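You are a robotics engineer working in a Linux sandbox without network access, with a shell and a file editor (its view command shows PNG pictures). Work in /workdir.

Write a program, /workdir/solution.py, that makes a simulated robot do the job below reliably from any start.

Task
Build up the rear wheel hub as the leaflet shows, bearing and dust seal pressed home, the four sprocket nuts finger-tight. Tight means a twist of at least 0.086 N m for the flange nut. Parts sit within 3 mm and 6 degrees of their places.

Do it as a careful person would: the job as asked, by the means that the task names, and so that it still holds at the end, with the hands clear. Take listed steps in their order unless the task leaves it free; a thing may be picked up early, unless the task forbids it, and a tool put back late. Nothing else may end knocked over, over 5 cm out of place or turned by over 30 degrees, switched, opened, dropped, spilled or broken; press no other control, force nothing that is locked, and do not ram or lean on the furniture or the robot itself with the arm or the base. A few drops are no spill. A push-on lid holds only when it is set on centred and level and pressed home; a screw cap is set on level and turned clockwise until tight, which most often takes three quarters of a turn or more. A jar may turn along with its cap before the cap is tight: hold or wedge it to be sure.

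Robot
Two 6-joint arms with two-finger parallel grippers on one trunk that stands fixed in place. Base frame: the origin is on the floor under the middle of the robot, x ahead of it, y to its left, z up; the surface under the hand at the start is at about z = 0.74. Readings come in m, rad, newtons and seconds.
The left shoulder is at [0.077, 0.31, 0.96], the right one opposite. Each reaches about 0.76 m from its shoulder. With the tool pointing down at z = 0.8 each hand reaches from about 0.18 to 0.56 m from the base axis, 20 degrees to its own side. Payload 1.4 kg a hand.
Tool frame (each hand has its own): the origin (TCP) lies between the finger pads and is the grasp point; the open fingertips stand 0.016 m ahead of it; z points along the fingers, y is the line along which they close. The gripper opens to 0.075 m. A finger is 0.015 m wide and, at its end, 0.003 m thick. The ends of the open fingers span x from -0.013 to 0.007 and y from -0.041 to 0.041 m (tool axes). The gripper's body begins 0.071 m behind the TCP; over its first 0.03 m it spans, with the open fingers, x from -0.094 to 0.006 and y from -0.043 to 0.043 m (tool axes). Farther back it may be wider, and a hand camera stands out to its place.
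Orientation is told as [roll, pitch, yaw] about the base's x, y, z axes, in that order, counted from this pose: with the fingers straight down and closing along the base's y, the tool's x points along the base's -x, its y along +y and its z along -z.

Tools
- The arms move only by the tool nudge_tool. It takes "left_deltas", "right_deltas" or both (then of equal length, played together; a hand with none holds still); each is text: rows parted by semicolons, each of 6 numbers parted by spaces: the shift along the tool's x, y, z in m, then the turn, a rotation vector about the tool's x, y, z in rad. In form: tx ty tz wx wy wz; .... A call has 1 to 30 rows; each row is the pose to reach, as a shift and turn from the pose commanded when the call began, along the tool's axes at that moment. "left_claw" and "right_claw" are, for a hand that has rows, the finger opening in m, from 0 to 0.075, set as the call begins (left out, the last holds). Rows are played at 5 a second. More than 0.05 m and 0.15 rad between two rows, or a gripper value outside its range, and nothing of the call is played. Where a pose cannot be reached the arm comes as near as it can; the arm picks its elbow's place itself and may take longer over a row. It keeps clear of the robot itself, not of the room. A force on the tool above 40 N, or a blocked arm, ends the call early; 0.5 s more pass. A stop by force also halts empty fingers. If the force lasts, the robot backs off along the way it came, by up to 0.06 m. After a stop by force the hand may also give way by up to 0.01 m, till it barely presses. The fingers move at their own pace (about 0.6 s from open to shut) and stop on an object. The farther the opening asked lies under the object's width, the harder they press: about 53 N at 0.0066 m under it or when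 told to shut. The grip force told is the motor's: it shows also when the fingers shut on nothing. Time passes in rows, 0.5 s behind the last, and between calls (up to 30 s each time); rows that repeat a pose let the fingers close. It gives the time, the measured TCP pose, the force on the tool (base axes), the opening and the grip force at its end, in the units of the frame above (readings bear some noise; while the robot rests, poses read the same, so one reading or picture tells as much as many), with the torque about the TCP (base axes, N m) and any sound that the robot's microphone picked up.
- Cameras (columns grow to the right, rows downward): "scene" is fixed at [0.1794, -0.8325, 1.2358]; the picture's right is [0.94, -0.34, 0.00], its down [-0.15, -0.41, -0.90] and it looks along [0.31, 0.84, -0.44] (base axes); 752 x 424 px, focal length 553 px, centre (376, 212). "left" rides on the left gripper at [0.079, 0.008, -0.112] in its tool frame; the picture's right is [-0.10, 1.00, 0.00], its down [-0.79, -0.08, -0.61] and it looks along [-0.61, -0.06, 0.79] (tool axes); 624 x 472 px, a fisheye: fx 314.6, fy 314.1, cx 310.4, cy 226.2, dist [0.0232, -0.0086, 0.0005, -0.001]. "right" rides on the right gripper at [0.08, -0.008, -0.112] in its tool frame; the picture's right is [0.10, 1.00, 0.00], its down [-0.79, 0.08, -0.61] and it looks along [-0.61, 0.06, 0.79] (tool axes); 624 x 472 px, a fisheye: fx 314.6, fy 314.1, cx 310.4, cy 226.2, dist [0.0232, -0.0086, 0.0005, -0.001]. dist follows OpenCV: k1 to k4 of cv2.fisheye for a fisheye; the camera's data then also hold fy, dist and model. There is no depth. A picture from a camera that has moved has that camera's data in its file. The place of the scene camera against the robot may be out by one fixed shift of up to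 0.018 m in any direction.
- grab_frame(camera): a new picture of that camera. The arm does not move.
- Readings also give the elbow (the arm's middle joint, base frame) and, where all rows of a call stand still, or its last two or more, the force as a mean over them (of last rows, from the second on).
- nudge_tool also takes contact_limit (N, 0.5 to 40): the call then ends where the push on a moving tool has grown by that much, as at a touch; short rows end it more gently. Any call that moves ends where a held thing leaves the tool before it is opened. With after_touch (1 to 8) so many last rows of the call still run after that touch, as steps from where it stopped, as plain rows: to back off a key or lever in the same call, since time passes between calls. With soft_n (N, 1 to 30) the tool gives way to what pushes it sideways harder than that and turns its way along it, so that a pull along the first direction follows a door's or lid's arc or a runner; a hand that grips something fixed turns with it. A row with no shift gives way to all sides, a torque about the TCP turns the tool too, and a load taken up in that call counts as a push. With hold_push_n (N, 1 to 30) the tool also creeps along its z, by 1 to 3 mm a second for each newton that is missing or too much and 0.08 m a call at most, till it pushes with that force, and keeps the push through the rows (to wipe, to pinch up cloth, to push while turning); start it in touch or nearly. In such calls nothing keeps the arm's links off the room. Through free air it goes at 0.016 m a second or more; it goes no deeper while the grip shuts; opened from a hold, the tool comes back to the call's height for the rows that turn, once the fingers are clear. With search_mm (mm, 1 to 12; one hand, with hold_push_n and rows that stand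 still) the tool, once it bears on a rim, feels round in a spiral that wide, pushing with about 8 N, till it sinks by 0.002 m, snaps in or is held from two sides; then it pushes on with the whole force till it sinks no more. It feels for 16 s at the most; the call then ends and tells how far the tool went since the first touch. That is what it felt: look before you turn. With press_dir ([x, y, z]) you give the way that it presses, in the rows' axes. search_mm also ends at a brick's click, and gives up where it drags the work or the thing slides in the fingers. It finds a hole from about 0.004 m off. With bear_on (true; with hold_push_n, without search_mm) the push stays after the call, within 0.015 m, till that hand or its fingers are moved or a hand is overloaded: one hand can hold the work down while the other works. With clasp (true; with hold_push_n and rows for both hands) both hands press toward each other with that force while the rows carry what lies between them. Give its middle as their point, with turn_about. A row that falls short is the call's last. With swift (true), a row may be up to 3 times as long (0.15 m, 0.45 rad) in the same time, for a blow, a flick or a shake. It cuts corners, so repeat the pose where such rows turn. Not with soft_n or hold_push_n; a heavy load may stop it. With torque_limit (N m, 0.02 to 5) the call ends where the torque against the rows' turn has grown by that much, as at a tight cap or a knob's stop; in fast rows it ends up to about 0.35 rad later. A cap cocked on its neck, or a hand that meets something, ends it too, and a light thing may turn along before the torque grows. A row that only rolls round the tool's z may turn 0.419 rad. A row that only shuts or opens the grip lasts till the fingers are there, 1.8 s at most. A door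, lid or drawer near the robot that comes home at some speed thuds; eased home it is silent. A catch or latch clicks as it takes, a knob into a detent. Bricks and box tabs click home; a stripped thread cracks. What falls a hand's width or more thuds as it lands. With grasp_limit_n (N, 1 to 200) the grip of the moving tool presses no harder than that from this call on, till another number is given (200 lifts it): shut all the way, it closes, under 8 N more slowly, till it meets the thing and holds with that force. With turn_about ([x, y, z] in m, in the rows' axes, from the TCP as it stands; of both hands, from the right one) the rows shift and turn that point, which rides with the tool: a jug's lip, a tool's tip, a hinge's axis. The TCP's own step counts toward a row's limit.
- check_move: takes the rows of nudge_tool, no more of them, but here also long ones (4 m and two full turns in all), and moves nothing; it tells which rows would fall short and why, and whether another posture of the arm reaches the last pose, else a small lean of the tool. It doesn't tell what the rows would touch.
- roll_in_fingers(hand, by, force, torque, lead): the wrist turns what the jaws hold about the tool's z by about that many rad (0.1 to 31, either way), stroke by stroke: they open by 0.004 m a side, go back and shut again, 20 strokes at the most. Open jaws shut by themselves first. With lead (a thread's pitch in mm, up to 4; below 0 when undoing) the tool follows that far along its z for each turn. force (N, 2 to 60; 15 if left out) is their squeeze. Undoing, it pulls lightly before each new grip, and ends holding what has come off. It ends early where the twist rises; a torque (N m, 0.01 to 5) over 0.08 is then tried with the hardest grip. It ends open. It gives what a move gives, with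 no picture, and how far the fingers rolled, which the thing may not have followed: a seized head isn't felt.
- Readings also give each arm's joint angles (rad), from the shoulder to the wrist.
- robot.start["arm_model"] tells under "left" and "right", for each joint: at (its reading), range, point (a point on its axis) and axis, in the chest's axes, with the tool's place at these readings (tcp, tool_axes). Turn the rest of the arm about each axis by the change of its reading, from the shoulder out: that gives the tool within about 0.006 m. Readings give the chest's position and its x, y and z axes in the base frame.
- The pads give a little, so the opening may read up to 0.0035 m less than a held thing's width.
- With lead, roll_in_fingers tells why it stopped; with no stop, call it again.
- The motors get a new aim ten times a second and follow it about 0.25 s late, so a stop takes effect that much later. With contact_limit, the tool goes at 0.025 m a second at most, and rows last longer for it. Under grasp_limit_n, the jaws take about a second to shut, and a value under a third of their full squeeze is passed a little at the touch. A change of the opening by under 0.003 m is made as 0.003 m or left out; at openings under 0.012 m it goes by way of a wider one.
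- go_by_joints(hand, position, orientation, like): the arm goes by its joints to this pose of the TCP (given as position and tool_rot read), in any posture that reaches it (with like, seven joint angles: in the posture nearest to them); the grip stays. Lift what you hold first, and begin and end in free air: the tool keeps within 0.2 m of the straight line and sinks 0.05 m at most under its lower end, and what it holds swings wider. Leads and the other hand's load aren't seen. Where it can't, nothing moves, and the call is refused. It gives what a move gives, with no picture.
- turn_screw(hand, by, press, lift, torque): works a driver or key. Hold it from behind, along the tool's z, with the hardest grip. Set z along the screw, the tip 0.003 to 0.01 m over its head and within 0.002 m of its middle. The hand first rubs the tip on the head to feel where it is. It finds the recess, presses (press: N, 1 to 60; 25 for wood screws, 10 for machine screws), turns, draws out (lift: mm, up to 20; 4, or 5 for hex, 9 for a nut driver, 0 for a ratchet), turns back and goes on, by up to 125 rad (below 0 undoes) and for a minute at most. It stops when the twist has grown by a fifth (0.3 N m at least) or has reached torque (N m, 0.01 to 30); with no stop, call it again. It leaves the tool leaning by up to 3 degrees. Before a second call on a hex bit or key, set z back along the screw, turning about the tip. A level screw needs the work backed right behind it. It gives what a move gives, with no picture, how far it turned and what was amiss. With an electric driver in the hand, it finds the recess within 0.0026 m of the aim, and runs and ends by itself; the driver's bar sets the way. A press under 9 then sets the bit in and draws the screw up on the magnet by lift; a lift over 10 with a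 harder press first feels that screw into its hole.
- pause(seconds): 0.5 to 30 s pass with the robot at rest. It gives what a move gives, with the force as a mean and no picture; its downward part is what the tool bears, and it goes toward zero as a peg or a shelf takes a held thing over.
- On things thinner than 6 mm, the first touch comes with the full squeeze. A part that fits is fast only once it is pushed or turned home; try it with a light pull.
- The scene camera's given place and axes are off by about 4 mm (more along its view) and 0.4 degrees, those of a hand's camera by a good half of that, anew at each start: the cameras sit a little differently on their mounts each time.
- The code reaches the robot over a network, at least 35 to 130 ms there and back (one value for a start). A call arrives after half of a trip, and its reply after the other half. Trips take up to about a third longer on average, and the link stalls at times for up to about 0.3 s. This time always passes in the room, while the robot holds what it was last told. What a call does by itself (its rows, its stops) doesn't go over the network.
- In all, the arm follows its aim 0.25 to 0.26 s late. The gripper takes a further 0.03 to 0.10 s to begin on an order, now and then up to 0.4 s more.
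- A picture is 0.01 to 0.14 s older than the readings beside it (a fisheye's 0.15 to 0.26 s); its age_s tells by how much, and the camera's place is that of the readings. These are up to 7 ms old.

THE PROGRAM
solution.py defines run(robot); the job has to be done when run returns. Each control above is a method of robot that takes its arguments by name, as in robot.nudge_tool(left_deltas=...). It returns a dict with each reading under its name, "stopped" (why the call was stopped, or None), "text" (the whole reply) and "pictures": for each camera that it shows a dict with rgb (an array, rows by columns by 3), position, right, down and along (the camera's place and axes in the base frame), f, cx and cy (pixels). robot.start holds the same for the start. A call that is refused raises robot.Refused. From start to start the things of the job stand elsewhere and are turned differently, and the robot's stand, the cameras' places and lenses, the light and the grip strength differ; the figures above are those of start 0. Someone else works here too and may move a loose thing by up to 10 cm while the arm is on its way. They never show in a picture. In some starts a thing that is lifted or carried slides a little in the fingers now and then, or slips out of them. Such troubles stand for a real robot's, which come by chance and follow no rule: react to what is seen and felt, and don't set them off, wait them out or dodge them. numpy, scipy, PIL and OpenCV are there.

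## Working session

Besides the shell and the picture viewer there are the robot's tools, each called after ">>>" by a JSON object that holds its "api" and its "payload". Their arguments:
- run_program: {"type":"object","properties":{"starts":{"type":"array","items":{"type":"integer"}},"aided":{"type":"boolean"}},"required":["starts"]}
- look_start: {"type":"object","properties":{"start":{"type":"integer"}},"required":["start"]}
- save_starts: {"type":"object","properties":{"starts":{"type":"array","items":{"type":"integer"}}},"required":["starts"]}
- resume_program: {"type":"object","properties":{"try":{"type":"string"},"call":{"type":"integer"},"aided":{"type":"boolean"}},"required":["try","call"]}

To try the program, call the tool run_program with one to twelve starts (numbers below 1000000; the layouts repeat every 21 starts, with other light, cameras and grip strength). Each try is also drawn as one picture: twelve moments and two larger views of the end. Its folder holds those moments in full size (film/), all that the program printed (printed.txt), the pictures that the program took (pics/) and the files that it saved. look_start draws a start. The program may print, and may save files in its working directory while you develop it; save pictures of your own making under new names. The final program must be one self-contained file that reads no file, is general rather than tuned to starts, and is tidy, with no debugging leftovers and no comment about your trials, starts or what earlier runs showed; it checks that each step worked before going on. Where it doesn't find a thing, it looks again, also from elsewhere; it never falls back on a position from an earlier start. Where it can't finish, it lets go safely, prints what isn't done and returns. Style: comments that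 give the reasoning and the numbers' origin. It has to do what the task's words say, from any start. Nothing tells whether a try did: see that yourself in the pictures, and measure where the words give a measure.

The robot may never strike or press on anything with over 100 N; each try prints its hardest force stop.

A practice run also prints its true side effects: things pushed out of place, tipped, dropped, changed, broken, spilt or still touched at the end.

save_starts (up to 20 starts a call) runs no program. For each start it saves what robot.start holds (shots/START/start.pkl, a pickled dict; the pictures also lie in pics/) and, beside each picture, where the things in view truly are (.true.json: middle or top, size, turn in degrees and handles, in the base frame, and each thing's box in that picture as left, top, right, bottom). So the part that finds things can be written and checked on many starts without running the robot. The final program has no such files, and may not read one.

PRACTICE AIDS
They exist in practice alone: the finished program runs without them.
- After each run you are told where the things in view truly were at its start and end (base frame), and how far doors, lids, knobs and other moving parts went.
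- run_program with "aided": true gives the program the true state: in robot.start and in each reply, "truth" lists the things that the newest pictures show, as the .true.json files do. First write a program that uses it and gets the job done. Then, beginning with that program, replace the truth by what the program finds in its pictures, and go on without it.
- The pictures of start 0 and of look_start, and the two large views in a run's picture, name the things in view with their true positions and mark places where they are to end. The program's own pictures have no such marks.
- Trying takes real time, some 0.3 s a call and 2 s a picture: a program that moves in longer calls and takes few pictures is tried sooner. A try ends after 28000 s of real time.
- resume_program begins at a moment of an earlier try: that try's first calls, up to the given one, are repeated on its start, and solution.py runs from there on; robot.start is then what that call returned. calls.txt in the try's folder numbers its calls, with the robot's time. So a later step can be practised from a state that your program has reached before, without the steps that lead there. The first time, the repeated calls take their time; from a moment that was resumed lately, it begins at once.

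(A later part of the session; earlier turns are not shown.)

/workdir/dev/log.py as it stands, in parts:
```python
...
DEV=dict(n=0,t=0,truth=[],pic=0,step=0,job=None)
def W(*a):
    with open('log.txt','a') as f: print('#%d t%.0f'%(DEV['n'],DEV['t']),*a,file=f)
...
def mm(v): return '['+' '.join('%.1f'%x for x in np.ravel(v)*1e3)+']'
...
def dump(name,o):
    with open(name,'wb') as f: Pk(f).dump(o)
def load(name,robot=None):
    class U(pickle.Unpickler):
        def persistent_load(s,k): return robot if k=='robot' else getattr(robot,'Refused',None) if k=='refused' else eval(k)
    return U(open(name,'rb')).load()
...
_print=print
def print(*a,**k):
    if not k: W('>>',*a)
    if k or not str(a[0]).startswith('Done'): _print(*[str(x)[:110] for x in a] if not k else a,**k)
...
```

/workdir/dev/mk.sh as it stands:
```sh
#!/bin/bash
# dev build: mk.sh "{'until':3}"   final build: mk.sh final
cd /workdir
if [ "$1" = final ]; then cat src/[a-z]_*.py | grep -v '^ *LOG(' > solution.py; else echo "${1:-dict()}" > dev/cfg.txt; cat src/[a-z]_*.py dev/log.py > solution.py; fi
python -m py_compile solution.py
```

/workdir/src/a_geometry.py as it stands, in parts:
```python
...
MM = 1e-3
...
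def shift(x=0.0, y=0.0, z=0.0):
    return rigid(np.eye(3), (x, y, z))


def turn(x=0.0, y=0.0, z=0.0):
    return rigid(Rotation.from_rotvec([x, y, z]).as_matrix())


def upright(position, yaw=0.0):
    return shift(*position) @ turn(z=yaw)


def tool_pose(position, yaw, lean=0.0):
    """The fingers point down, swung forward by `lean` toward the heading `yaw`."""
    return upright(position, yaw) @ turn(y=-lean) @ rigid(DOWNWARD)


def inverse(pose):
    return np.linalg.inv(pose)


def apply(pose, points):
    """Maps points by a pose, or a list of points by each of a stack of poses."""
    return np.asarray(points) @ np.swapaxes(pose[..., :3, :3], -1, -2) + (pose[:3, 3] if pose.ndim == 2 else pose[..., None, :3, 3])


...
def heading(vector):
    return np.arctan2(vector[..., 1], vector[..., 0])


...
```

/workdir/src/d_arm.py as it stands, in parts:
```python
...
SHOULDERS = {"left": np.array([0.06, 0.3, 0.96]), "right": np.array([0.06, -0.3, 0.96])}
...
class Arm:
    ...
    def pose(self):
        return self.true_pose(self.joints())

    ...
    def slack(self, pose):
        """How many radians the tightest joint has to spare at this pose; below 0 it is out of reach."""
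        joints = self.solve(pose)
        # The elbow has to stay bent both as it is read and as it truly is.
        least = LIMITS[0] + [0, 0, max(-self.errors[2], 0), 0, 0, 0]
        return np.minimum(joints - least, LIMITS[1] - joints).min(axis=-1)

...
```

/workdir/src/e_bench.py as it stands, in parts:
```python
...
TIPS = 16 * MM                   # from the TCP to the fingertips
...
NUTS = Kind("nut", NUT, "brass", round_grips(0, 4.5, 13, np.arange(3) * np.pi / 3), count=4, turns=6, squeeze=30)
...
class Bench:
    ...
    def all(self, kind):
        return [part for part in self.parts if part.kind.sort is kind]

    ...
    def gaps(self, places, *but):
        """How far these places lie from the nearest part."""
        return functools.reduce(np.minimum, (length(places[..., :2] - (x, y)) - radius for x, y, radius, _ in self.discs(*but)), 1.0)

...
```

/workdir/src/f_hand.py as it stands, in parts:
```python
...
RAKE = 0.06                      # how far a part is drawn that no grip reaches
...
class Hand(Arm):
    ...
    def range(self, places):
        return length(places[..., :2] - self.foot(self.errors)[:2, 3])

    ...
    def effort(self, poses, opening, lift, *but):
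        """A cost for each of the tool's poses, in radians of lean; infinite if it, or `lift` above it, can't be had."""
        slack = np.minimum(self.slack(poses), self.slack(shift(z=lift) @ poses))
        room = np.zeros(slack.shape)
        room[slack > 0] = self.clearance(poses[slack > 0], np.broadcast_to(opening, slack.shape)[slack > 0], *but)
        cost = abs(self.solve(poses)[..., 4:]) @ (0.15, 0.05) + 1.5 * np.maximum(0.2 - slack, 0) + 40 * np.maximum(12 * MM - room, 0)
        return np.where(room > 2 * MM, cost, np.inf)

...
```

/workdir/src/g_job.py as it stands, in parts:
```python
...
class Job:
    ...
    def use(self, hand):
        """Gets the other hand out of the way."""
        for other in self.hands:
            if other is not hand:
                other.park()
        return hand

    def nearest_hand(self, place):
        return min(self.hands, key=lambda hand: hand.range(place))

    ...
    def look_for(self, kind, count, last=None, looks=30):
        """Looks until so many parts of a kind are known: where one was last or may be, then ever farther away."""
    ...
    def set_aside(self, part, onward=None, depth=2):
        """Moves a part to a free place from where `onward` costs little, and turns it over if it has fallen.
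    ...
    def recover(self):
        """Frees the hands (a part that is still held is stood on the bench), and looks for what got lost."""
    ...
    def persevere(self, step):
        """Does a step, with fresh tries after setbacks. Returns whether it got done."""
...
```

```bash
cd /workdir && cat > dev/t47.py <<'EOF'
from off import *
import sys
class Stop(Exception): pass
for f in sys.argv[1:]:
    S=load(f,NoRobot); J=S['job']; B=J.bench
    part=max([p for p in B.parts if p.kind is NUTS and not p.fitted],key=lambda p:min(h.range(p.pose[:2,3]) for h in J.hands))
    h=J.nearest_hand(part.pose[:2,3])
    print(f,h.side,h.range(part.pose[:2,3]),part.pose[:3,3],B.leaflet)
    print([(p.kind.name,np.round(p.pose[:2,3],3)) for p in B.parts])
    for nohub in (0,1):
        if nohub: B.parts.remove(J.base)
        ahead, claw = heading(part.pose[:3, 3] - SHOULDERS[h.side]), 0.05
        points = apply(inverse(upright(part.pose[:3, 3], ahead)) @ part.pose, part.shape.points)
        edge = points[abs(points[:, 1]) < 7 * MM, 0].max() + 4 * MM
        choices = list(itertools.product(np.arange(edge, -3 * MM, -2 * MM), np.arange(0.8, 1.4, 0.03), (-1, 1)))
        poses = np.array([upright((0, 0, 0), ahead) @ tool_pose((out, 0, part.shape.height), -0.24 * side, lean) @ turn(z=side * np.pi / 2)
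                          @ shift(y=side * (claw / 2 + 3 * MM), z=-TIPS) for out, lean, side in choices])
        back = upright((0, 0, 0), ahead) @ shift(-RAKE) @ upright((0, 0, 0), -ahead)
        P=shift(*part.pose[:3, 3]) @ poses
        c=[h.effort(way @ P, claw, 0.02, part) for way in (np.eye(4), back)]
        print(' nohub',nohub,'slack ok',(h.slack(P)>0).sum(),(h.slack(shift(z=.02)@P)>0).sum(),'finite',[np.isfinite(x).sum() for x in c],np.isfinite(c[0]+c[1]).sum())
        costs=c[0]+c[1]+np.array(choices) @ (-150, 1, 0)
        if np.isfinite(costs.min()): print('  best',choices[costs.argmin()])
        track = np.linspace(part.pose[:2, 3], (back @ part.pose)[:2, 3], 8)
        print('  gaps',B.gaps(track, part).min())
EOF
cd dev && python t47.py /workdir/runs/043_start{3,24,45,66}/ck01.pkl /workdir/runs/041_start24/ck13.pkl
```

```text
/workdir/runs/043_start3/ck01.pkl left 0.7504360685611873 [0.77  0.068 0.74 ] (np.float64(-0.18000000000001104), np.float64(0.2449999999999799), array([0.014, 0.811]))
[('hub', array([0.655, 0.055])), ('carrier', array([ 0.473, -0.155])), ('sprocket', array([ 0.67 , -0.239])), ('damper', array([0.521, 0.174])), ('damper', array([0.613, 0.23 ])), ('damper', array([0.563, 0.372])), ('damper', array([0.696, 0.427])), ('bearing', array([0.482, 0.08 ])), ('seal', array([0.448, 0.207])), ('tube', array([0.518, 0.262])), ('collar', array([0.751, 0.254])), ('nut', array([0.47, 0.02])), ('nut', array([ 0.541, -0.35 ])), ('nut', array([ 0.534, -0.248])), ('nut', array([0.77 , 0.068]))]
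 nohub 0 slack ok 60 94 finite [np.int64(0), np.int64(0)] 0
  gaps -0.005510802865277664
 nohub 1 slack ok 60 94 finite [np.int64(60), np.int64(314)] 60
  best (np.float64(0.00859937723872259), np.float64(1.3700000000000006), -1)
  gaps 0.13609120416342718
/workdir/runs/043_start24/ck01.pkl left 0.7511425463471185 [0.771 0.068 0.74 ] (np.float64(-0.182500000000011), np.float64(0.2449999999999799), array([0.014, 0.811]))
[('hub', array([0.655, 0.055])), ('carrier', array([ 0.473, -0.154])), ('sprocket', array([ 0.668, -0.239])), ('damper', array([0.521, 0.174])), ('damper', array([0.613, 0.23 ])), ('damper', array([0.563, 0.373])), ('damper', array([0.696, 0.427])), ('bearing', array([0.482, 0.08 ])), ('seal', array([0.447, 0.208])), ('tube', array([0.518, 0.262])), ('collar', array([0.75 , 0.253])), ('nut', array([0.469, 0.02 ])), ('nut', array([ 0.534, -0.248])), ('nut', array([ 0.541, -0.349])), ('nut', array([0.771, 0.068]))]
 nohub 0 slack ok 48 84 finite [np.int64(0), np.int64(0)] 0
  gaps -0.005199084075987737
 nohub 1 slack ok 48 84 finite [np.int64(48), np.int64(312)] 48
  best (np.float64(0.006596418689554883), np.float64(1.3400000000000005), 1)
  gaps 0.13653616323002077
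/workdir/runs/043_start45/ck01.pkl left 0.7510817894586823 [0.771 0.068 0.74 ] (np.float64(-0.182500000000011), np.float64(0.2449999999999799), array([-0.   ,  0.813]))
[('hub', array([0.655, 0.055])), ('carrier', array([ 0.473, -0.155])), ('sprocket', array([ 0.669, -0.24 ])), ('damper', array([0.521, 0.174])), ('damper', array([0.613, 0.23 ])), ('damper', array([0.563, 0.373])), ('damper', array([0.697, 0.428])), ('bearing', array([0.483, 0.08 ])), ('seal', array([0.448, 0.208])), ('tube', array([0.518, 0.262])), ('collar', array([0.751, 0.253])), ('nut', array([0.471, 0.02 ])), ('nut', array([ 0.534, -0.248])), ('nut', array([ 0.542, -0.35 ])), ('nut', array([0.771, 0.068]))]
 nohub 0 slack ok 48 84 finite [np.int64(0), np.int64(0)] 0
  gaps -0.0052279562740897845
 nohub 1 slack ok 48 84 finite [np.int64(48), np.int64(312)] 48
  best (np.float64(0.0065996444252014435), np.float64(1.3400000000000005), 1)
  gaps 0.13634684720744306
/workdir/runs/043_start66/ck01.pkl left 0.7503088636243453 [0.77  0.068 0.74 ] (np.float64(-0.18500000000001093), np.float64(0.24749999999997985), array([0.013, 0.81 ]))
[('hub', array([0.655, 0.054])), ('carrier', array([ 0.473, -0.153])), ('sprocket', array([ 0.67 , -0.239])), ('damper', array([0.52 , 0.172])), ('damper', array([0.613, 0.23 ])), ('damper', array([0.564, 0.372])), ('damper', array([0.696, 0.427])), ('bearing', array([0.482, 0.081])), ('seal', array([0.448, 0.208])), ('tube', array([0.519, 0.262])), ('collar', array([0.75 , 0.253])), ('nut', array([0.469, 0.02 ])), ('nut', array([ 0.533, -0.249])), ('nut', array([ 0.541, -0.351])), ('nut', array([0.77 , 0.068]))]
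 nohub 0 slack ok 54 90 finite [np.int64(0), np.int64(0)] 0
  gaps -0.005611670770902966
 nohub 1 slack ok 54 90 finite [np.int64(54), np.int64(314)] 54
  best (np.float64(0.006586667271620281), np.float64(1.3100000000000005), 1)
  gaps 0.13612560317681058
/workdir/runs/041_start24/ck13.pkl left 0.7519472905774021 [0.771 0.066 0.74 ] (np.float64(-0.182500000000011), np.float64(0.2449999999999799), array([0.012, 0.811]))
[('seal', array([0.446, 0.209])), ('collar', array([0.751, 0.252])), ('nut', array([0.771, 0.066])), ('hub', array([ 0.459, -0.179])), ('tube', array([ 0.459, -0.179])), ('bearing', array([ 0.46 , -0.179])), ('damper', array([ 0.435, -0.208])), ('damper', array([ 0.488, -0.203])), ('damper', array([ 0.431, -0.155])), ('damper', array([ 0.484, -0.15 ])), ('carrier', array([ 0.46 , -0.179])), ('sprocket', array([ 0.46 , -0.179])), ('nut', array([ 0.425, -0.15 ])), ('nut', array([ 0.494, -0.208])), ('nut', array([ 0.43 , -0.213]))]
 nohub 0 slack ok 42 74 finite [np.int64(42), np.int64(310)] 42
  best (np.float64(0.004599691365155966), np.float64(1.3100000000000005), -1)
  gaps 0.1597121026378227
 nohub 1 slack ok 42 74 finite [np.int64(42), np.int64(310)] 42
  best (np.float64(0.004599691365155966), np.float64(1.3100000000000005), -1)
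  gaps 0.1597121026378227
```

```bash
cd /workdir && cat > dev/y5.py <<'EOF'
try:
    job.persevere(job.get_bearings); job.persevere(job.draw_hub_near)
    r=job.hands[0].readings; r.pop('pictures',None); dump('ck02.pkl',dict(job=job,n=DEV['n'],step=2)); W('CHECKPOINT',2)
    def rng(p): return min(h.range(p.pose[:2,3]) for h in job.hands)
    kind=NUTS
    job.look_for(kind,4)
    for i in range(4):
        part=max(job.bench.all(kind),key=rng); hand=job.use(job.nearest_hand(part.pose[:2,3]))
        print('range %.3f'%rng(part),mm(part.pose[:2,3]),'posture',kind.postures.index(part.kind))
        if rng(part)<.64: break
        try: job.set_aside(part)
        except Setback as e: print('Setback',e)
        job.recover()
    job.persevere(job.withdraw)
except Exception: _print(traceback.format_exc()[-700:]); W(traceback.format_exc())
EOF
bash dev/mk.sh "dict(exp='y5.py')"
```

```text
(no output)
```

>>> {"api": "run_program", "payload": {"starts": [3,24,45,66], "aided": true}}

```text
start 3: the program ran to its end; ended at 269 s after 126 calls; force stops 0; side effects: none; picture: runs/044_start3/film.png
truly, at the start (base frame, m): rear wheel hub middle [0.648, 0.052, 0.771], turned -172.0 degrees; black distance tube middle [0.511, 0.258, 0.757], turned 60.0 degrees; rubber damper middle [0.687, 0.421, 0.751], turned 26.0 degrees; rubber damper middle [0.513, 0.17, 0.751], turned 8.0 degrees; rubber damper middle [0.606, 0.227, 0.751], turned -144.0 degrees; rubber damper middle [0.556, 0.368, 0.751], turned 145.0 degrees; sprocket carrier middle [0.468, -0.155, 0.761], turned 86.0 degrees; chain sprocket middle [0.663, -0.239, 0.75], turned -74.0 degrees; silver axle collar middle [0.743, 0.25, 0.751], turned 21.0 degrees; wheel bearing middle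 [0.475, 0.077, 0.746], turned -12.0 degrees; green dust seal middle [0.441, 0.205, 0.744], turned 75.0 degrees; flange nut middle [0.528, -0.248, 0.746], turned 128.0 degrees; flange nut middle [0.464, 0.018, 0.746], turned -167.0 degrees; flange nut middle [0.535, -0.349, 0.746], turned -96.0 degrees
truly, at the end (base frame, m): rear wheel hub middle [0.453, -0.186, 0.771], turned -174.0 degrees; black distance tube middle [0.511, 0.258, 0.757], turned 60.0 degrees; rubber damper middle [0.687, 0.421, 0.751], turned 26.0 degrees; rubber damper middle [0.513, 0.17, 0.751], turned 8.0 degrees; rubber damper middle [0.606, 0.227, 0.751], turned -144.0 degrees; rubber damper middle [0.556, 0.368, 0.751], turned 145.0 degrees; sprocket carrier middle [0.497, -0.46, 0.761], turned 60.0 degrees; chain sprocket middle [0.663, -0.239, 0.75], turned -74.0 degrees; silver axle collar middle [0.743, 0.25, 0.751], turned 21.0 degrees; wheel bearing middle [0.475, 0.077, 0.746], turned -12.0 degrees; green dust seal middle [0.441, 0.205, 0.744], turned 75.0 degrees; flange nut middle [0.528, -0.248, 0.746], turned 128.0 degrees; flange nut middle [0.464, 0.018, 0.746], turned -167.0 degrees; flange nut middle [0.647, 0.104, 0.746], turned 97.0 degrees; flange nut middle [0.535, -0.349, 0.746], turned -96.0 degrees
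range 0.751 [770.3 68.6] posture 0
range 0.690 [712.3 85.9] posture 0
range 0.628 [653.2 104.7] posture 0

start 24: the program ran to its end; ended at 261 s after 126 calls; force stops 0; side effects: none; picture: runs/044_start24/film.png
truly, at the start (base frame, m): rear wheel hub middle [0.648, 0.053, 0.771], turned -172.0 degrees; black distance tube middle [0.511, 0.258, 0.757], turned 60.0 degrees; rubber damper middle [0.687, 0.422, 0.751], turned 26.0 degrees; rubber damper middle [0.513, 0.17, 0.751], turned 8.0 degrees; rubber damper middle [0.606, 0.227, 0.751], turned -144.0 degrees; rubber damper middle [0.555, 0.368, 0.751], turned 145.0 degrees; sprocket carrier middle [0.468, -0.155, 0.761], turned 86.0 degrees; chain sprocket middle [0.663, -0.239, 0.75], turned -74.0 degrees; silver axle collar middle [0.742, 0.25, 0.751], turned 21.0 degrees; wheel bearing middle [0.475, 0.078, 0.746], turned -12.0 degrees; green dust seal middle [0.441, 0.205, 0.744], turned 75.0 degrees; flange nut middle [0.528, -0.247, 0.746], turned 128.0 degrees; flange nut middle [0.464, 0.018, 0.746], turned -167.0 degrees; flange nut middle [0.762, 0.066, 0.746], turned 103.0 degrees; flange nut middle [0.535, -0.349, 0.746], turned -96.0 degrees
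truly, at the end (base frame, m): rear wheel hub middle [0.454, -0.178, 0.771], turned -172.0 degrees; black distance tube middle [0.511, 0.258, 0.757], turned 60.0 degrees; rubber damper middle [0.687, 0.422, 0.751], turned 26.0 degrees; rubber damper middle [0.513, 0.17, 0.751], turned 8.0 degrees; rubber damper middle [0.606, 0.227, 0.751], turned -144.0 degrees; rubber damper middle [0.555, 0.368, 0.751], turned 145.0 degrees; sprocket carrier middle [0.496, -0.46, 0.761], turned 60.0 degrees; chain sprocket middle [0.663, -0.239, 0.75], turned -74.0 degrees; silver axle collar middle [0.742, 0.25, 0.751], turned 21.0 degrees; wheel bearing middle [0.475, 0.078, 0.746], turned -12.0 degrees; green dust seal middle [0.441, 0.205, 0.744], turned 75.0 degrees; flange nut middle [0.528, -0.247, 0.746], turned 128.0 degrees; flange nut middle [0.464, 0.018, 0.746], turned -167.0 degrees; flange nut middle [0.652, 0.102, 0.746], turned 97.0 degrees; flange nut middle [0.535, -0.349, 0.746], turned -96.0 degrees
range 0.752 [770.6 67.8] posture 0
range 0.690 [711.7 86.5] posture 1
range 0.633 [657.5 102.5] posture 0

start 45: the program ran to its end; ended at 265 s after 130 calls; force stops 0; side effects: none; picture: runs/044_start45/film.png
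truly, at the start (base frame, m): rear wheel hub middle [0.648, 0.053, 0.771], turned -172.0 degrees; black distance tube middle [0.511, 0.258, 0.757], turned 60.0 degrees; rubber damper middle [0.687, 0.422, 0.751], turned 26.0 degrees; rubber damper middle [0.513, 0.17, 0.751], turned 8.0 degrees; rubber damper middle [0.606, 0.227, 0.751], turned -144.0 degrees; rubber damper middle [0.555, 0.368, 0.751], turned 145.0 degrees; sprocket carrier middle [0.468, -0.155, 0.761], turned 86.0 degrees; chain sprocket middle [0.663, -0.239, 0.75], turned -74.0 degrees; silver axle collar middle [0.742, 0.25, 0.751], turned 21.0 degrees; wheel bearing middle [0.475, 0.078, 0.746], turned -12.0 degrees; green dust seal middle [0.441, 0.205, 0.744], turned 75.0 degrees; flange nut middle [0.528, -0.247, 0.746], turned 128.0 degrees; flange nut middle [0.464, 0.018, 0.746], turned -167.0 degrees; flange nut middle [0.762, 0.066, 0.746], turned 103.0 degrees; flange nut middle [0.535, -0.349, 0.746], turned -96.0 degrees
truly, at the end (base frame, m): rear wheel hub middle [0.454, -0.178, 0.771], turned -173.0 degrees; black distance tube middle [0.511, 0.258, 0.757], turned 60.0 degrees; rubber damper middle [0.687, 0.422, 0.751], turned 26.0 degrees; rubber damper middle [0.513, 0.17, 0.751], turned 8.0 degrees; rubber damper middle [0.606, 0.227, 0.751], turned -144.0 degrees; rubber damper middle [0.555, 0.368, 0.751], turned 145.0 degrees; sprocket carrier middle [0.496, -0.46, 0.761], turned 60.0 degrees; chain sprocket middle [0.663, -0.239, 0.75], turned -74.0 degrees; silver axle collar middle [0.742, 0.25, 0.751], turned 21.0 degrees; wheel bearing middle [0.475, 0.078, 0.746], turned -12.0 degrees; green dust seal middle [0.441, 0.205, 0.744], turned 75.0 degrees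; flange nut middle [0.528, -0.247, 0.746], turned 128.0 degrees; flange nut middle [0.464, 0.018, 0.746], turned -167.0 degrees; flange nut middle [0.651, 0.103, 0.746], turned 97.0 degrees; flange nut middle [0.535, -0.349, 0.746], turned -96.0 degrees
range 0.750 [770.2 68.5] posture 0
range 0.691 [713.2 86.4] posture 0
range 0.632 [656.8 103.8] posture 0

start 66: the program ran to its end; ended at 271 s after 127 calls; force stops 0; side effects: none; picture: runs/044_start66/film.png
truly, at the start (base frame, m): rear wheel hub middle [0.648, 0.052, 0.771], turned -172.0 degrees; black distance tube middle [0.511, 0.258, 0.757], turned 60.0 degrees; rubber damper middle [0.687, 0.421, 0.751], turned 26.0 degrees; rubber damper middle [0.513, 0.17, 0.751], turned 8.0 degrees; rubber damper middle [0.606, 0.227, 0.751], turned -144.0 degrees; rubber damper middle [0.556, 0.368, 0.751], turned 145.0 degrees; sprocket carrier middle [0.468, -0.155, 0.761], turned 86.0 degrees; chain sprocket middle [0.663, -0.239, 0.75], turned -74.0 degrees; silver axle collar middle [0.743, 0.25, 0.751], turned 21.0 degrees; wheel bearing middle [0.475, 0.077, 0.746], turned -12.0 degrees; green dust seal middle [0.441, 0.205, 0.744], turned 75.0 degrees; flange nut middle [0.528, -0.248, 0.746], turned 128.0 degrees; flange nut middle [0.464, 0.018, 0.746], turned -167.0 degrees; flange nut middle [0.762, 0.066, 0.746], turned 103.0 degrees; flange nut middle [0.535, -0.349, 0.746], turned -96.0 degrees
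truly, at the end (base frame, m): rear wheel hub middle [0.457, -0.179, 0.771], turned -173.0 degrees; black distance tube middle [0.511, 0.258, 0.757], turned 60.0 degrees; rubber damper middle [0.687, 0.421, 0.751], turned 26.0 degrees; rubber damper middle [0.513, 0.17, 0.751], turned 8.0 degrees; rubber damper middle [0.606, 0.227, 0.751], turned -144.0 degrees; rubber damper middle [0.556, 0.368, 0.751], turned 145.0 degrees; sprocket carrier middle [0.497, -0.46, 0.761], turned 59.0 degrees; chain sprocket middle [0.663, -0.239, 0.75], turned -74.0 degrees; silver axle collar middle [0.743, 0.25, 0.751], turned 21.0 degrees; wheel bearing middle [0.475, 0.077, 0.746], turned -12.0 degrees; green dust seal middle [0.441, 0.205, 0.744], turned 75.0 degrees; flange nut middle [0.464, 0.018, 0.746], turned -167.0 degrees; flange nut middle [0.65, 0.103, 0.746], turned 99.0 degrees; flange nut middle [0.535, -0.349, 0.746], turned -96.0 degrees
range 0.750 [770.4 69.3] posture 0
range 0.692 [714.5 86.0] posture 0
range 0.630 [655.4 103.6] posture 0
```

```bash
cd /workdir; cat src/a_geometry.py src/b_shapes.py
```

```text
"""Builds up the rear wheel hub as its leaflet shows."""
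import collections
import contextlib
import functools
import itertools
import re

import cv2
import numpy as np
from scipy.spatial.transform import Rotation

MM = 1e-3
DEG = np.pi / 180
TABLE = 0.74                     # height of the bench; the arms are calibrated against it
UP = np.array([0.0, 0.0, 1.0])
DOWNWARD = np.diag([-1.0, 1.0, -1.0])    # the tool's axes at roll = pitch = yaw = 0


# ---------------------------------------------------------------- poses (4 x 4 matrices)

def rigid(rotation, position=(0, 0, 0)):
    pose = np.eye(4)
    pose[:3, :3], pose[:3, 3] = rotation, position
    return pose


def shift(x=0.0, y=0.0, z=0.0):
    return rigid(np.eye(3), (x, y, z))


def turn(x=0.0, y=0.0, z=0.0):
    return rigid(Rotation.from_rotvec([x, y, z]).as_matrix())


def upright(position, yaw=0.0):
    return shift(*position) @ turn(z=yaw)


def tool_pose(position, yaw, lean=0.0):
    """The fingers point down, swung forward by `lean` toward the heading `yaw`."""
    return upright(position, yaw) @ turn(y=-lean) @ rigid(DOWNWARD)


def inverse(pose):
    return np.linalg.inv(pose)


def apply(pose, points):
    """Maps points by a pose, or a list of points by each of a stack of poses."""
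    return np.asarray(points) @ np.swapaxes(pose[..., :3, :3], -1, -2) + (pose[:3, 3] if pose.ndim == 2 else pose[..., None, :3, 3])


def moved(pose, step):
    """The pose shifted by step[:3] and turned about its own origin by step[3:], in outer axes."""
    return rigid(turn(*step[3:])[:3, :3] @ pose[:3, :3], pose[:3, 3] + step[:3])


def offset(start, end):
    """The step with which `moved` takes start to end; also for stacks of poses."""
    rotation = end[..., :3, :3] @ np.swapaxes(start[..., :3, :3], -1, -2)
    return np.concatenate([end[..., :3, 3] - start[..., :3, 3], Rotation.from_matrix(rotation).as_rotvec()], -1)


def off_line(places, start, end):
    """How far places lie from the straight line between two points."""
    run = end - start
    along = np.clip(dot(places - start, run) / (dot(run, run) + 1e-9), 0, 1)
    return length(places - start - along[..., None] * run)


def heading(vector):
    return np.arctan2(vector[..., 1], vector[..., 0])


def yaw_of(pose):
    return heading(pose[..., :3, 0])


def levelled(pose, z):
    return upright((*pose[:2, 3], z), yaw_of(pose))


def wrapped(angle, period=2 * np.pi):
    return (angle + period / 2) % period - period / 2


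def length(vector):
    return np.linalg.norm(vector, axis=-1)


def dot(first, second):
    return (first * second).sum(axis=-1)


def spread(across, up, tilt, yaw):
    """Standard deviations of a pose, from millimetres and degrees."""
    return np.array([across * MM, across * MM, up * MM, tilt * DEG, tilt * DEG, yaw * DEG])


# ---------------------------------------------------------------- shapes
# Dimensions are in millimetres, measured on the parts; z counts from a part's foot.

def arc(radius, z, start=0.0, end=2 * np.pi, at=(0, 0)):
    """Points about 2 mm apart on a level arc, each with the step to the next one."""
    count = max(int(abs(end - start) * max(radius / 2, 3.5)), 2)
    angle = start + (end - start) * (np.arange(count) + 0.5) / count
    cos, sin, pace = np.cos(angle), np.sin(angle), radius * (end - start) / count
    return np.c_[at[0] + radius * cos, at[1] + radius * sin, np.full(count, z), -sin * pace, cos * pace, 0 * cos]


def line(start, end):
    start, run = np.array(start, float), np.subtract(end, start)
    count = max(int(length(run) / 1.5), 2)
    return np.c_[start + run * (np.arange(count)[:, None] + 0.5) / count, np.tile(run / count, (count, 1))]


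def mirrored(*edges):
    edges = np.vstack(edges)
    return np.vstack([edges, edges * [1, -1, 1, 1, -1, 1]])


def repeated(times, *edges):
    edges = np.vstack(edges).reshape(-1, 3)
    return np.vstack([apply(turn(z=2 * np.pi * k / times), edges).reshape(-1, 6) for k in range(times)])


def within(value, low, high):
    # The margin keeps an edge from being hidden by the faces that meet in it.
    return (value > low + 0.25) & (value < high - 0.25)


def rings(x, y, z, *sections):
    """Whether points lie in any of the rings (inner radius, outer radius, bottom, top)."""
    radius = np.hypot(x, y)
    return np.any([within(radius, a, b) & within(z, c, d) for a, b, c, d in sections], axis=0)


def folded(x, y):
    """Maps a shape with the symmetry of a square onto its first eighth."""
    return np.maximum(abs(x), abs(y)), np.minimum(abs(x), abs(y))


class Shape:
    """Sharp edges, upright cylinders (x, y, radius, bottom, top) and a test for `inside`, all at the pose `lie`."""

    def __init__(self, edges, solid, barrels=(), lie=np.eye(4)):
        self.sharp, self.solid, self.barrels, self.lie = np.vstack(edges), solid, barrels, lie
        self.points = apply(lie, self.sharp[:, :3] * MM)
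        self.radius, self.height = length(self.points[:, :2]).max(), self.points[:, 2].max()

    def set_on_bench(self, rotation):
        """The rotation, with the shift that centres the turned shape and has it touch the bench."""
        points = apply(rotation, self.points)
        low, high = points.min(axis=0), points.max(axis=0)
        return shift(*-(low + high)[:2] / 2, -low[2]) @ rotation

    def contains(self, points):
        return self.solid(*np.moveaxis(apply(inverse(self.lie), points) / MM, -1, 0))

    def outline(self, eye):
        """The sharp edges and, as seen from `eye`, the flanks of the cylinders."""
        edges = [self.sharp]
        for x, y, radius, low, high in self.barrels:
            toward = apply(inverse(self.lie), eye)[:2] / MM - (x, y)
            half = np.arccos(min(radius / length(toward), 1))
            for angle in heading(toward) + np.array([-half, half]):
                foot = x + radius * np.cos(angle), y + radius * np.sin(angle)
                edges.append(line((*foot, low), (*foot, high)))
        edges = np.vstack(edges) * MM
        return np.c_[apply(self.lie, edges[:, :3]), edges[:, 3:] @ self.lie[:3, :3].T]


def fingers(opening):
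    """Both fingers in the tool's frame: wedges with a straight front and a slanting back."""
    half = opening / MM / 2
    corners = [(6, half + 2.9, 16), (6, half + 7.64, -10.7), (6, half + 15.2, -29)]
    edges = mirrored(line(*corners[:2]), line(*corners[1:]), line((-6.45, half, 16), (-37.3, half + 1.33, -19)),
                     line((4, half, 16), (-5.5, half, 16)), line((6, half + 0.5, 16), (6, half + 2, 16)))
    return Shape([edges], lambda x, y, z: np.zeros(x.shape, bool))


def hand(opening):
    """The fingers and the rail above them, a little oversize, as something that hides other things."""
    def solid(x, y, z):
        rise, out = 16 - z, abs(y) - opening / MM / 2
        thick = np.maximum(3.9 + 0.18 * rise, -2.4 + 0.42 * rise)
        finger = (rise > -0.7) & (x < 6.8) & (x > -7.5 - 0.95 * rise) & (out > -0.7) & (out < thick)
        return finger | ((rise > 74) & (x < 7) & (abs(y) < 65))
    return Shape([line((0, 0, -60), (0, 0, 16))], solid)


def hub_solid(x, y, z):
    rib = (folded(x, y)[1] < 2.35) & rings(x, y, z, (19, 60, 0, 59.1))
    return rib | rings(x, y, z, (56.3, 60.5, 0, 62), (10, 60, 0, 37.8), (57, 72, 46.5, 50.3), (57, 72, 4, 8),
                       (18.9, 24, 0, 61.5), (10, 24, 0, 49.7))


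HUB = Shape([arc(72, 50.3), arc(72, 46.5), arc(60.5, 62), arc(56.3, 62), arc(56.3, 37.8),
             arc(24, 61.5), arc(18.9, 61.5), arc(18.9, 49.7), arc(10, 49.7),
             repeated(4, mirrored(line((27, 2.6, 59.1), (54, 2.6, 59.1))))], hub_solid)

STUD = 45 / np.sqrt(2)
STUDS = [(STUD, STUD), (-STUD, STUD), (-STUD, -STUD), (STUD, -STUD)]


def carrier_solid(x, y, z):
    stud = rings(abs(x) - STUD, abs(y) - STUD, z, (-1, 4, 19, 40))
    return stud | rings(x, y, z, (5.9, 58, 18, 23.8), (20.1, 25.8, 19, 36.6), (5.9, 25, 19, 29.1))


CARRIER = Shape([arc(57.9, 23.8), arc(57.9, 18), arc(25.8, 36.6), arc(20.1, 36.6), arc(20.1, 29.1), arc(5.9, 29.1),
                 repeated(4, arc(2.9, 41, at=STUDS[0]))], carrier_solid, [(*at, 3.95, 24.5, 39.5) for at in STUDS])


def sprocket_solid(x, y, z):
    x, y = folded(x, y)
    return rings(x, y, z, (26.4, 71, 0, 6)) & (np.hypot(x - 50, y) > 9.1) & (np.hypot(x - STUD, y - STUD) > 4.6)


SPROCKET = Shape([edge for z in (0, 6) for edge in (
    arc(26.4, z), repeated(4, arc(4.4, z, at=STUDS[0]), arc(8.9, z, at=(50, 0))))], sprocket_solid)

# The carrier with the sprocket on it, whose holes show the turn when nuts hide the studs.
CROWN = Shape([CARRIER.sharp, arc(26.4, 30.3), repeated(4, arc(8.9, 30.3, at=(50, 0)))],
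              lambda x, y, z: carrier_solid(x, y, z) | sprocket_solid(x, y, z - 24.3), CARRIER.barrels)


POCKET = 37.5                    # from the hub's axis to the middle of a damper in its pocket


def damper_shape(scale=1.0):
    """Two lobes on a thin bridge, curved about the axis of the hub that they fit; x runs through the slot."""
    inner, outer, slot, end, top = 24.7, 55.3, 4.55, 2.85, 22
    span = {r: (np.arcsin(slot / r), np.pi / 4 - np.arcsin(end / r)) for r in (inner, outer)}
    corner = lambda r, k, z: (r * np.cos(span[r][k]), r * np.sin(span[r][k]), z)
    edges = [line(corner(inner, 0, top), corner(outer, 0, top))]
    for z in (0, top):
        edges += [arc(inner, z, *span[inner]), arc(outer, z, *span[outer]), line(corner(inner, 1, z), corner(outer, 1, z))]
    edges += [line(corner(r, k, 3), corner(r, k, top)) for r in span for k in (0, 1)]

    def solid(x, y, z):
        x = x + POCKET
        return rings(x, y, z, (inner, outer, 0, top)) & ((x - abs(y)) / np.sqrt(2) > end + 0.3) & ((abs(y) > slot + 0.3) | (z < 2))
    middle = np.array([0, 0, top / 2, 0, 0, 0])
    return Shape([(mirrored(*edges) - [POCKET, 0, 0, 0, 0, 0] - middle) * scale + middle],
                 lambda x, y, z: solid(x / scale, y / scale, (z - top / 2) / scale + top / 2))


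def bush(inner, outer, top, *marks):
    """A plain ring; `marks` are the radii of further circles on its top."""
    return Shape([arc(r, z) for r in (inner, outer) for z in (0, top)] + [arc(r, top) for r in marks],
                 lambda x, y, z: rings(x, y, z, (inner, outer, 0, top)), [(0, 0, outer, 0, top)])


def nut_solid(x, y, z):
    flat = np.hypot(x, y) * np.cos(wrapped(np.arctan2(y, x), np.pi / 3))
    return ((flat < 6.25) & rings(x, y, z, (4.1, 9, 0, 12))) | rings(x, y, z, (4.1, 8.6, 0, 1.2))


DAMPER = damper_shape()
TUBE = bush(5.85, 9.45, 33.6)
BEARING = bush(5.85, 18.3, 12, 8.95, 15.25)
SEAL = bush(11.8, 19.6, 6.5)
COLLAR = bush(5.95, 11.2, 22)
NUT = Shape([arc(4.1, 12), arc(4.1, 0), arc(8.6, 0.5),
             repeated(6, line((6.5, -3, 12), (6.5, 3, 12)), line((6.5, 3.75, 3), (6.5, 3.75, 11)))], nut_solid)
```

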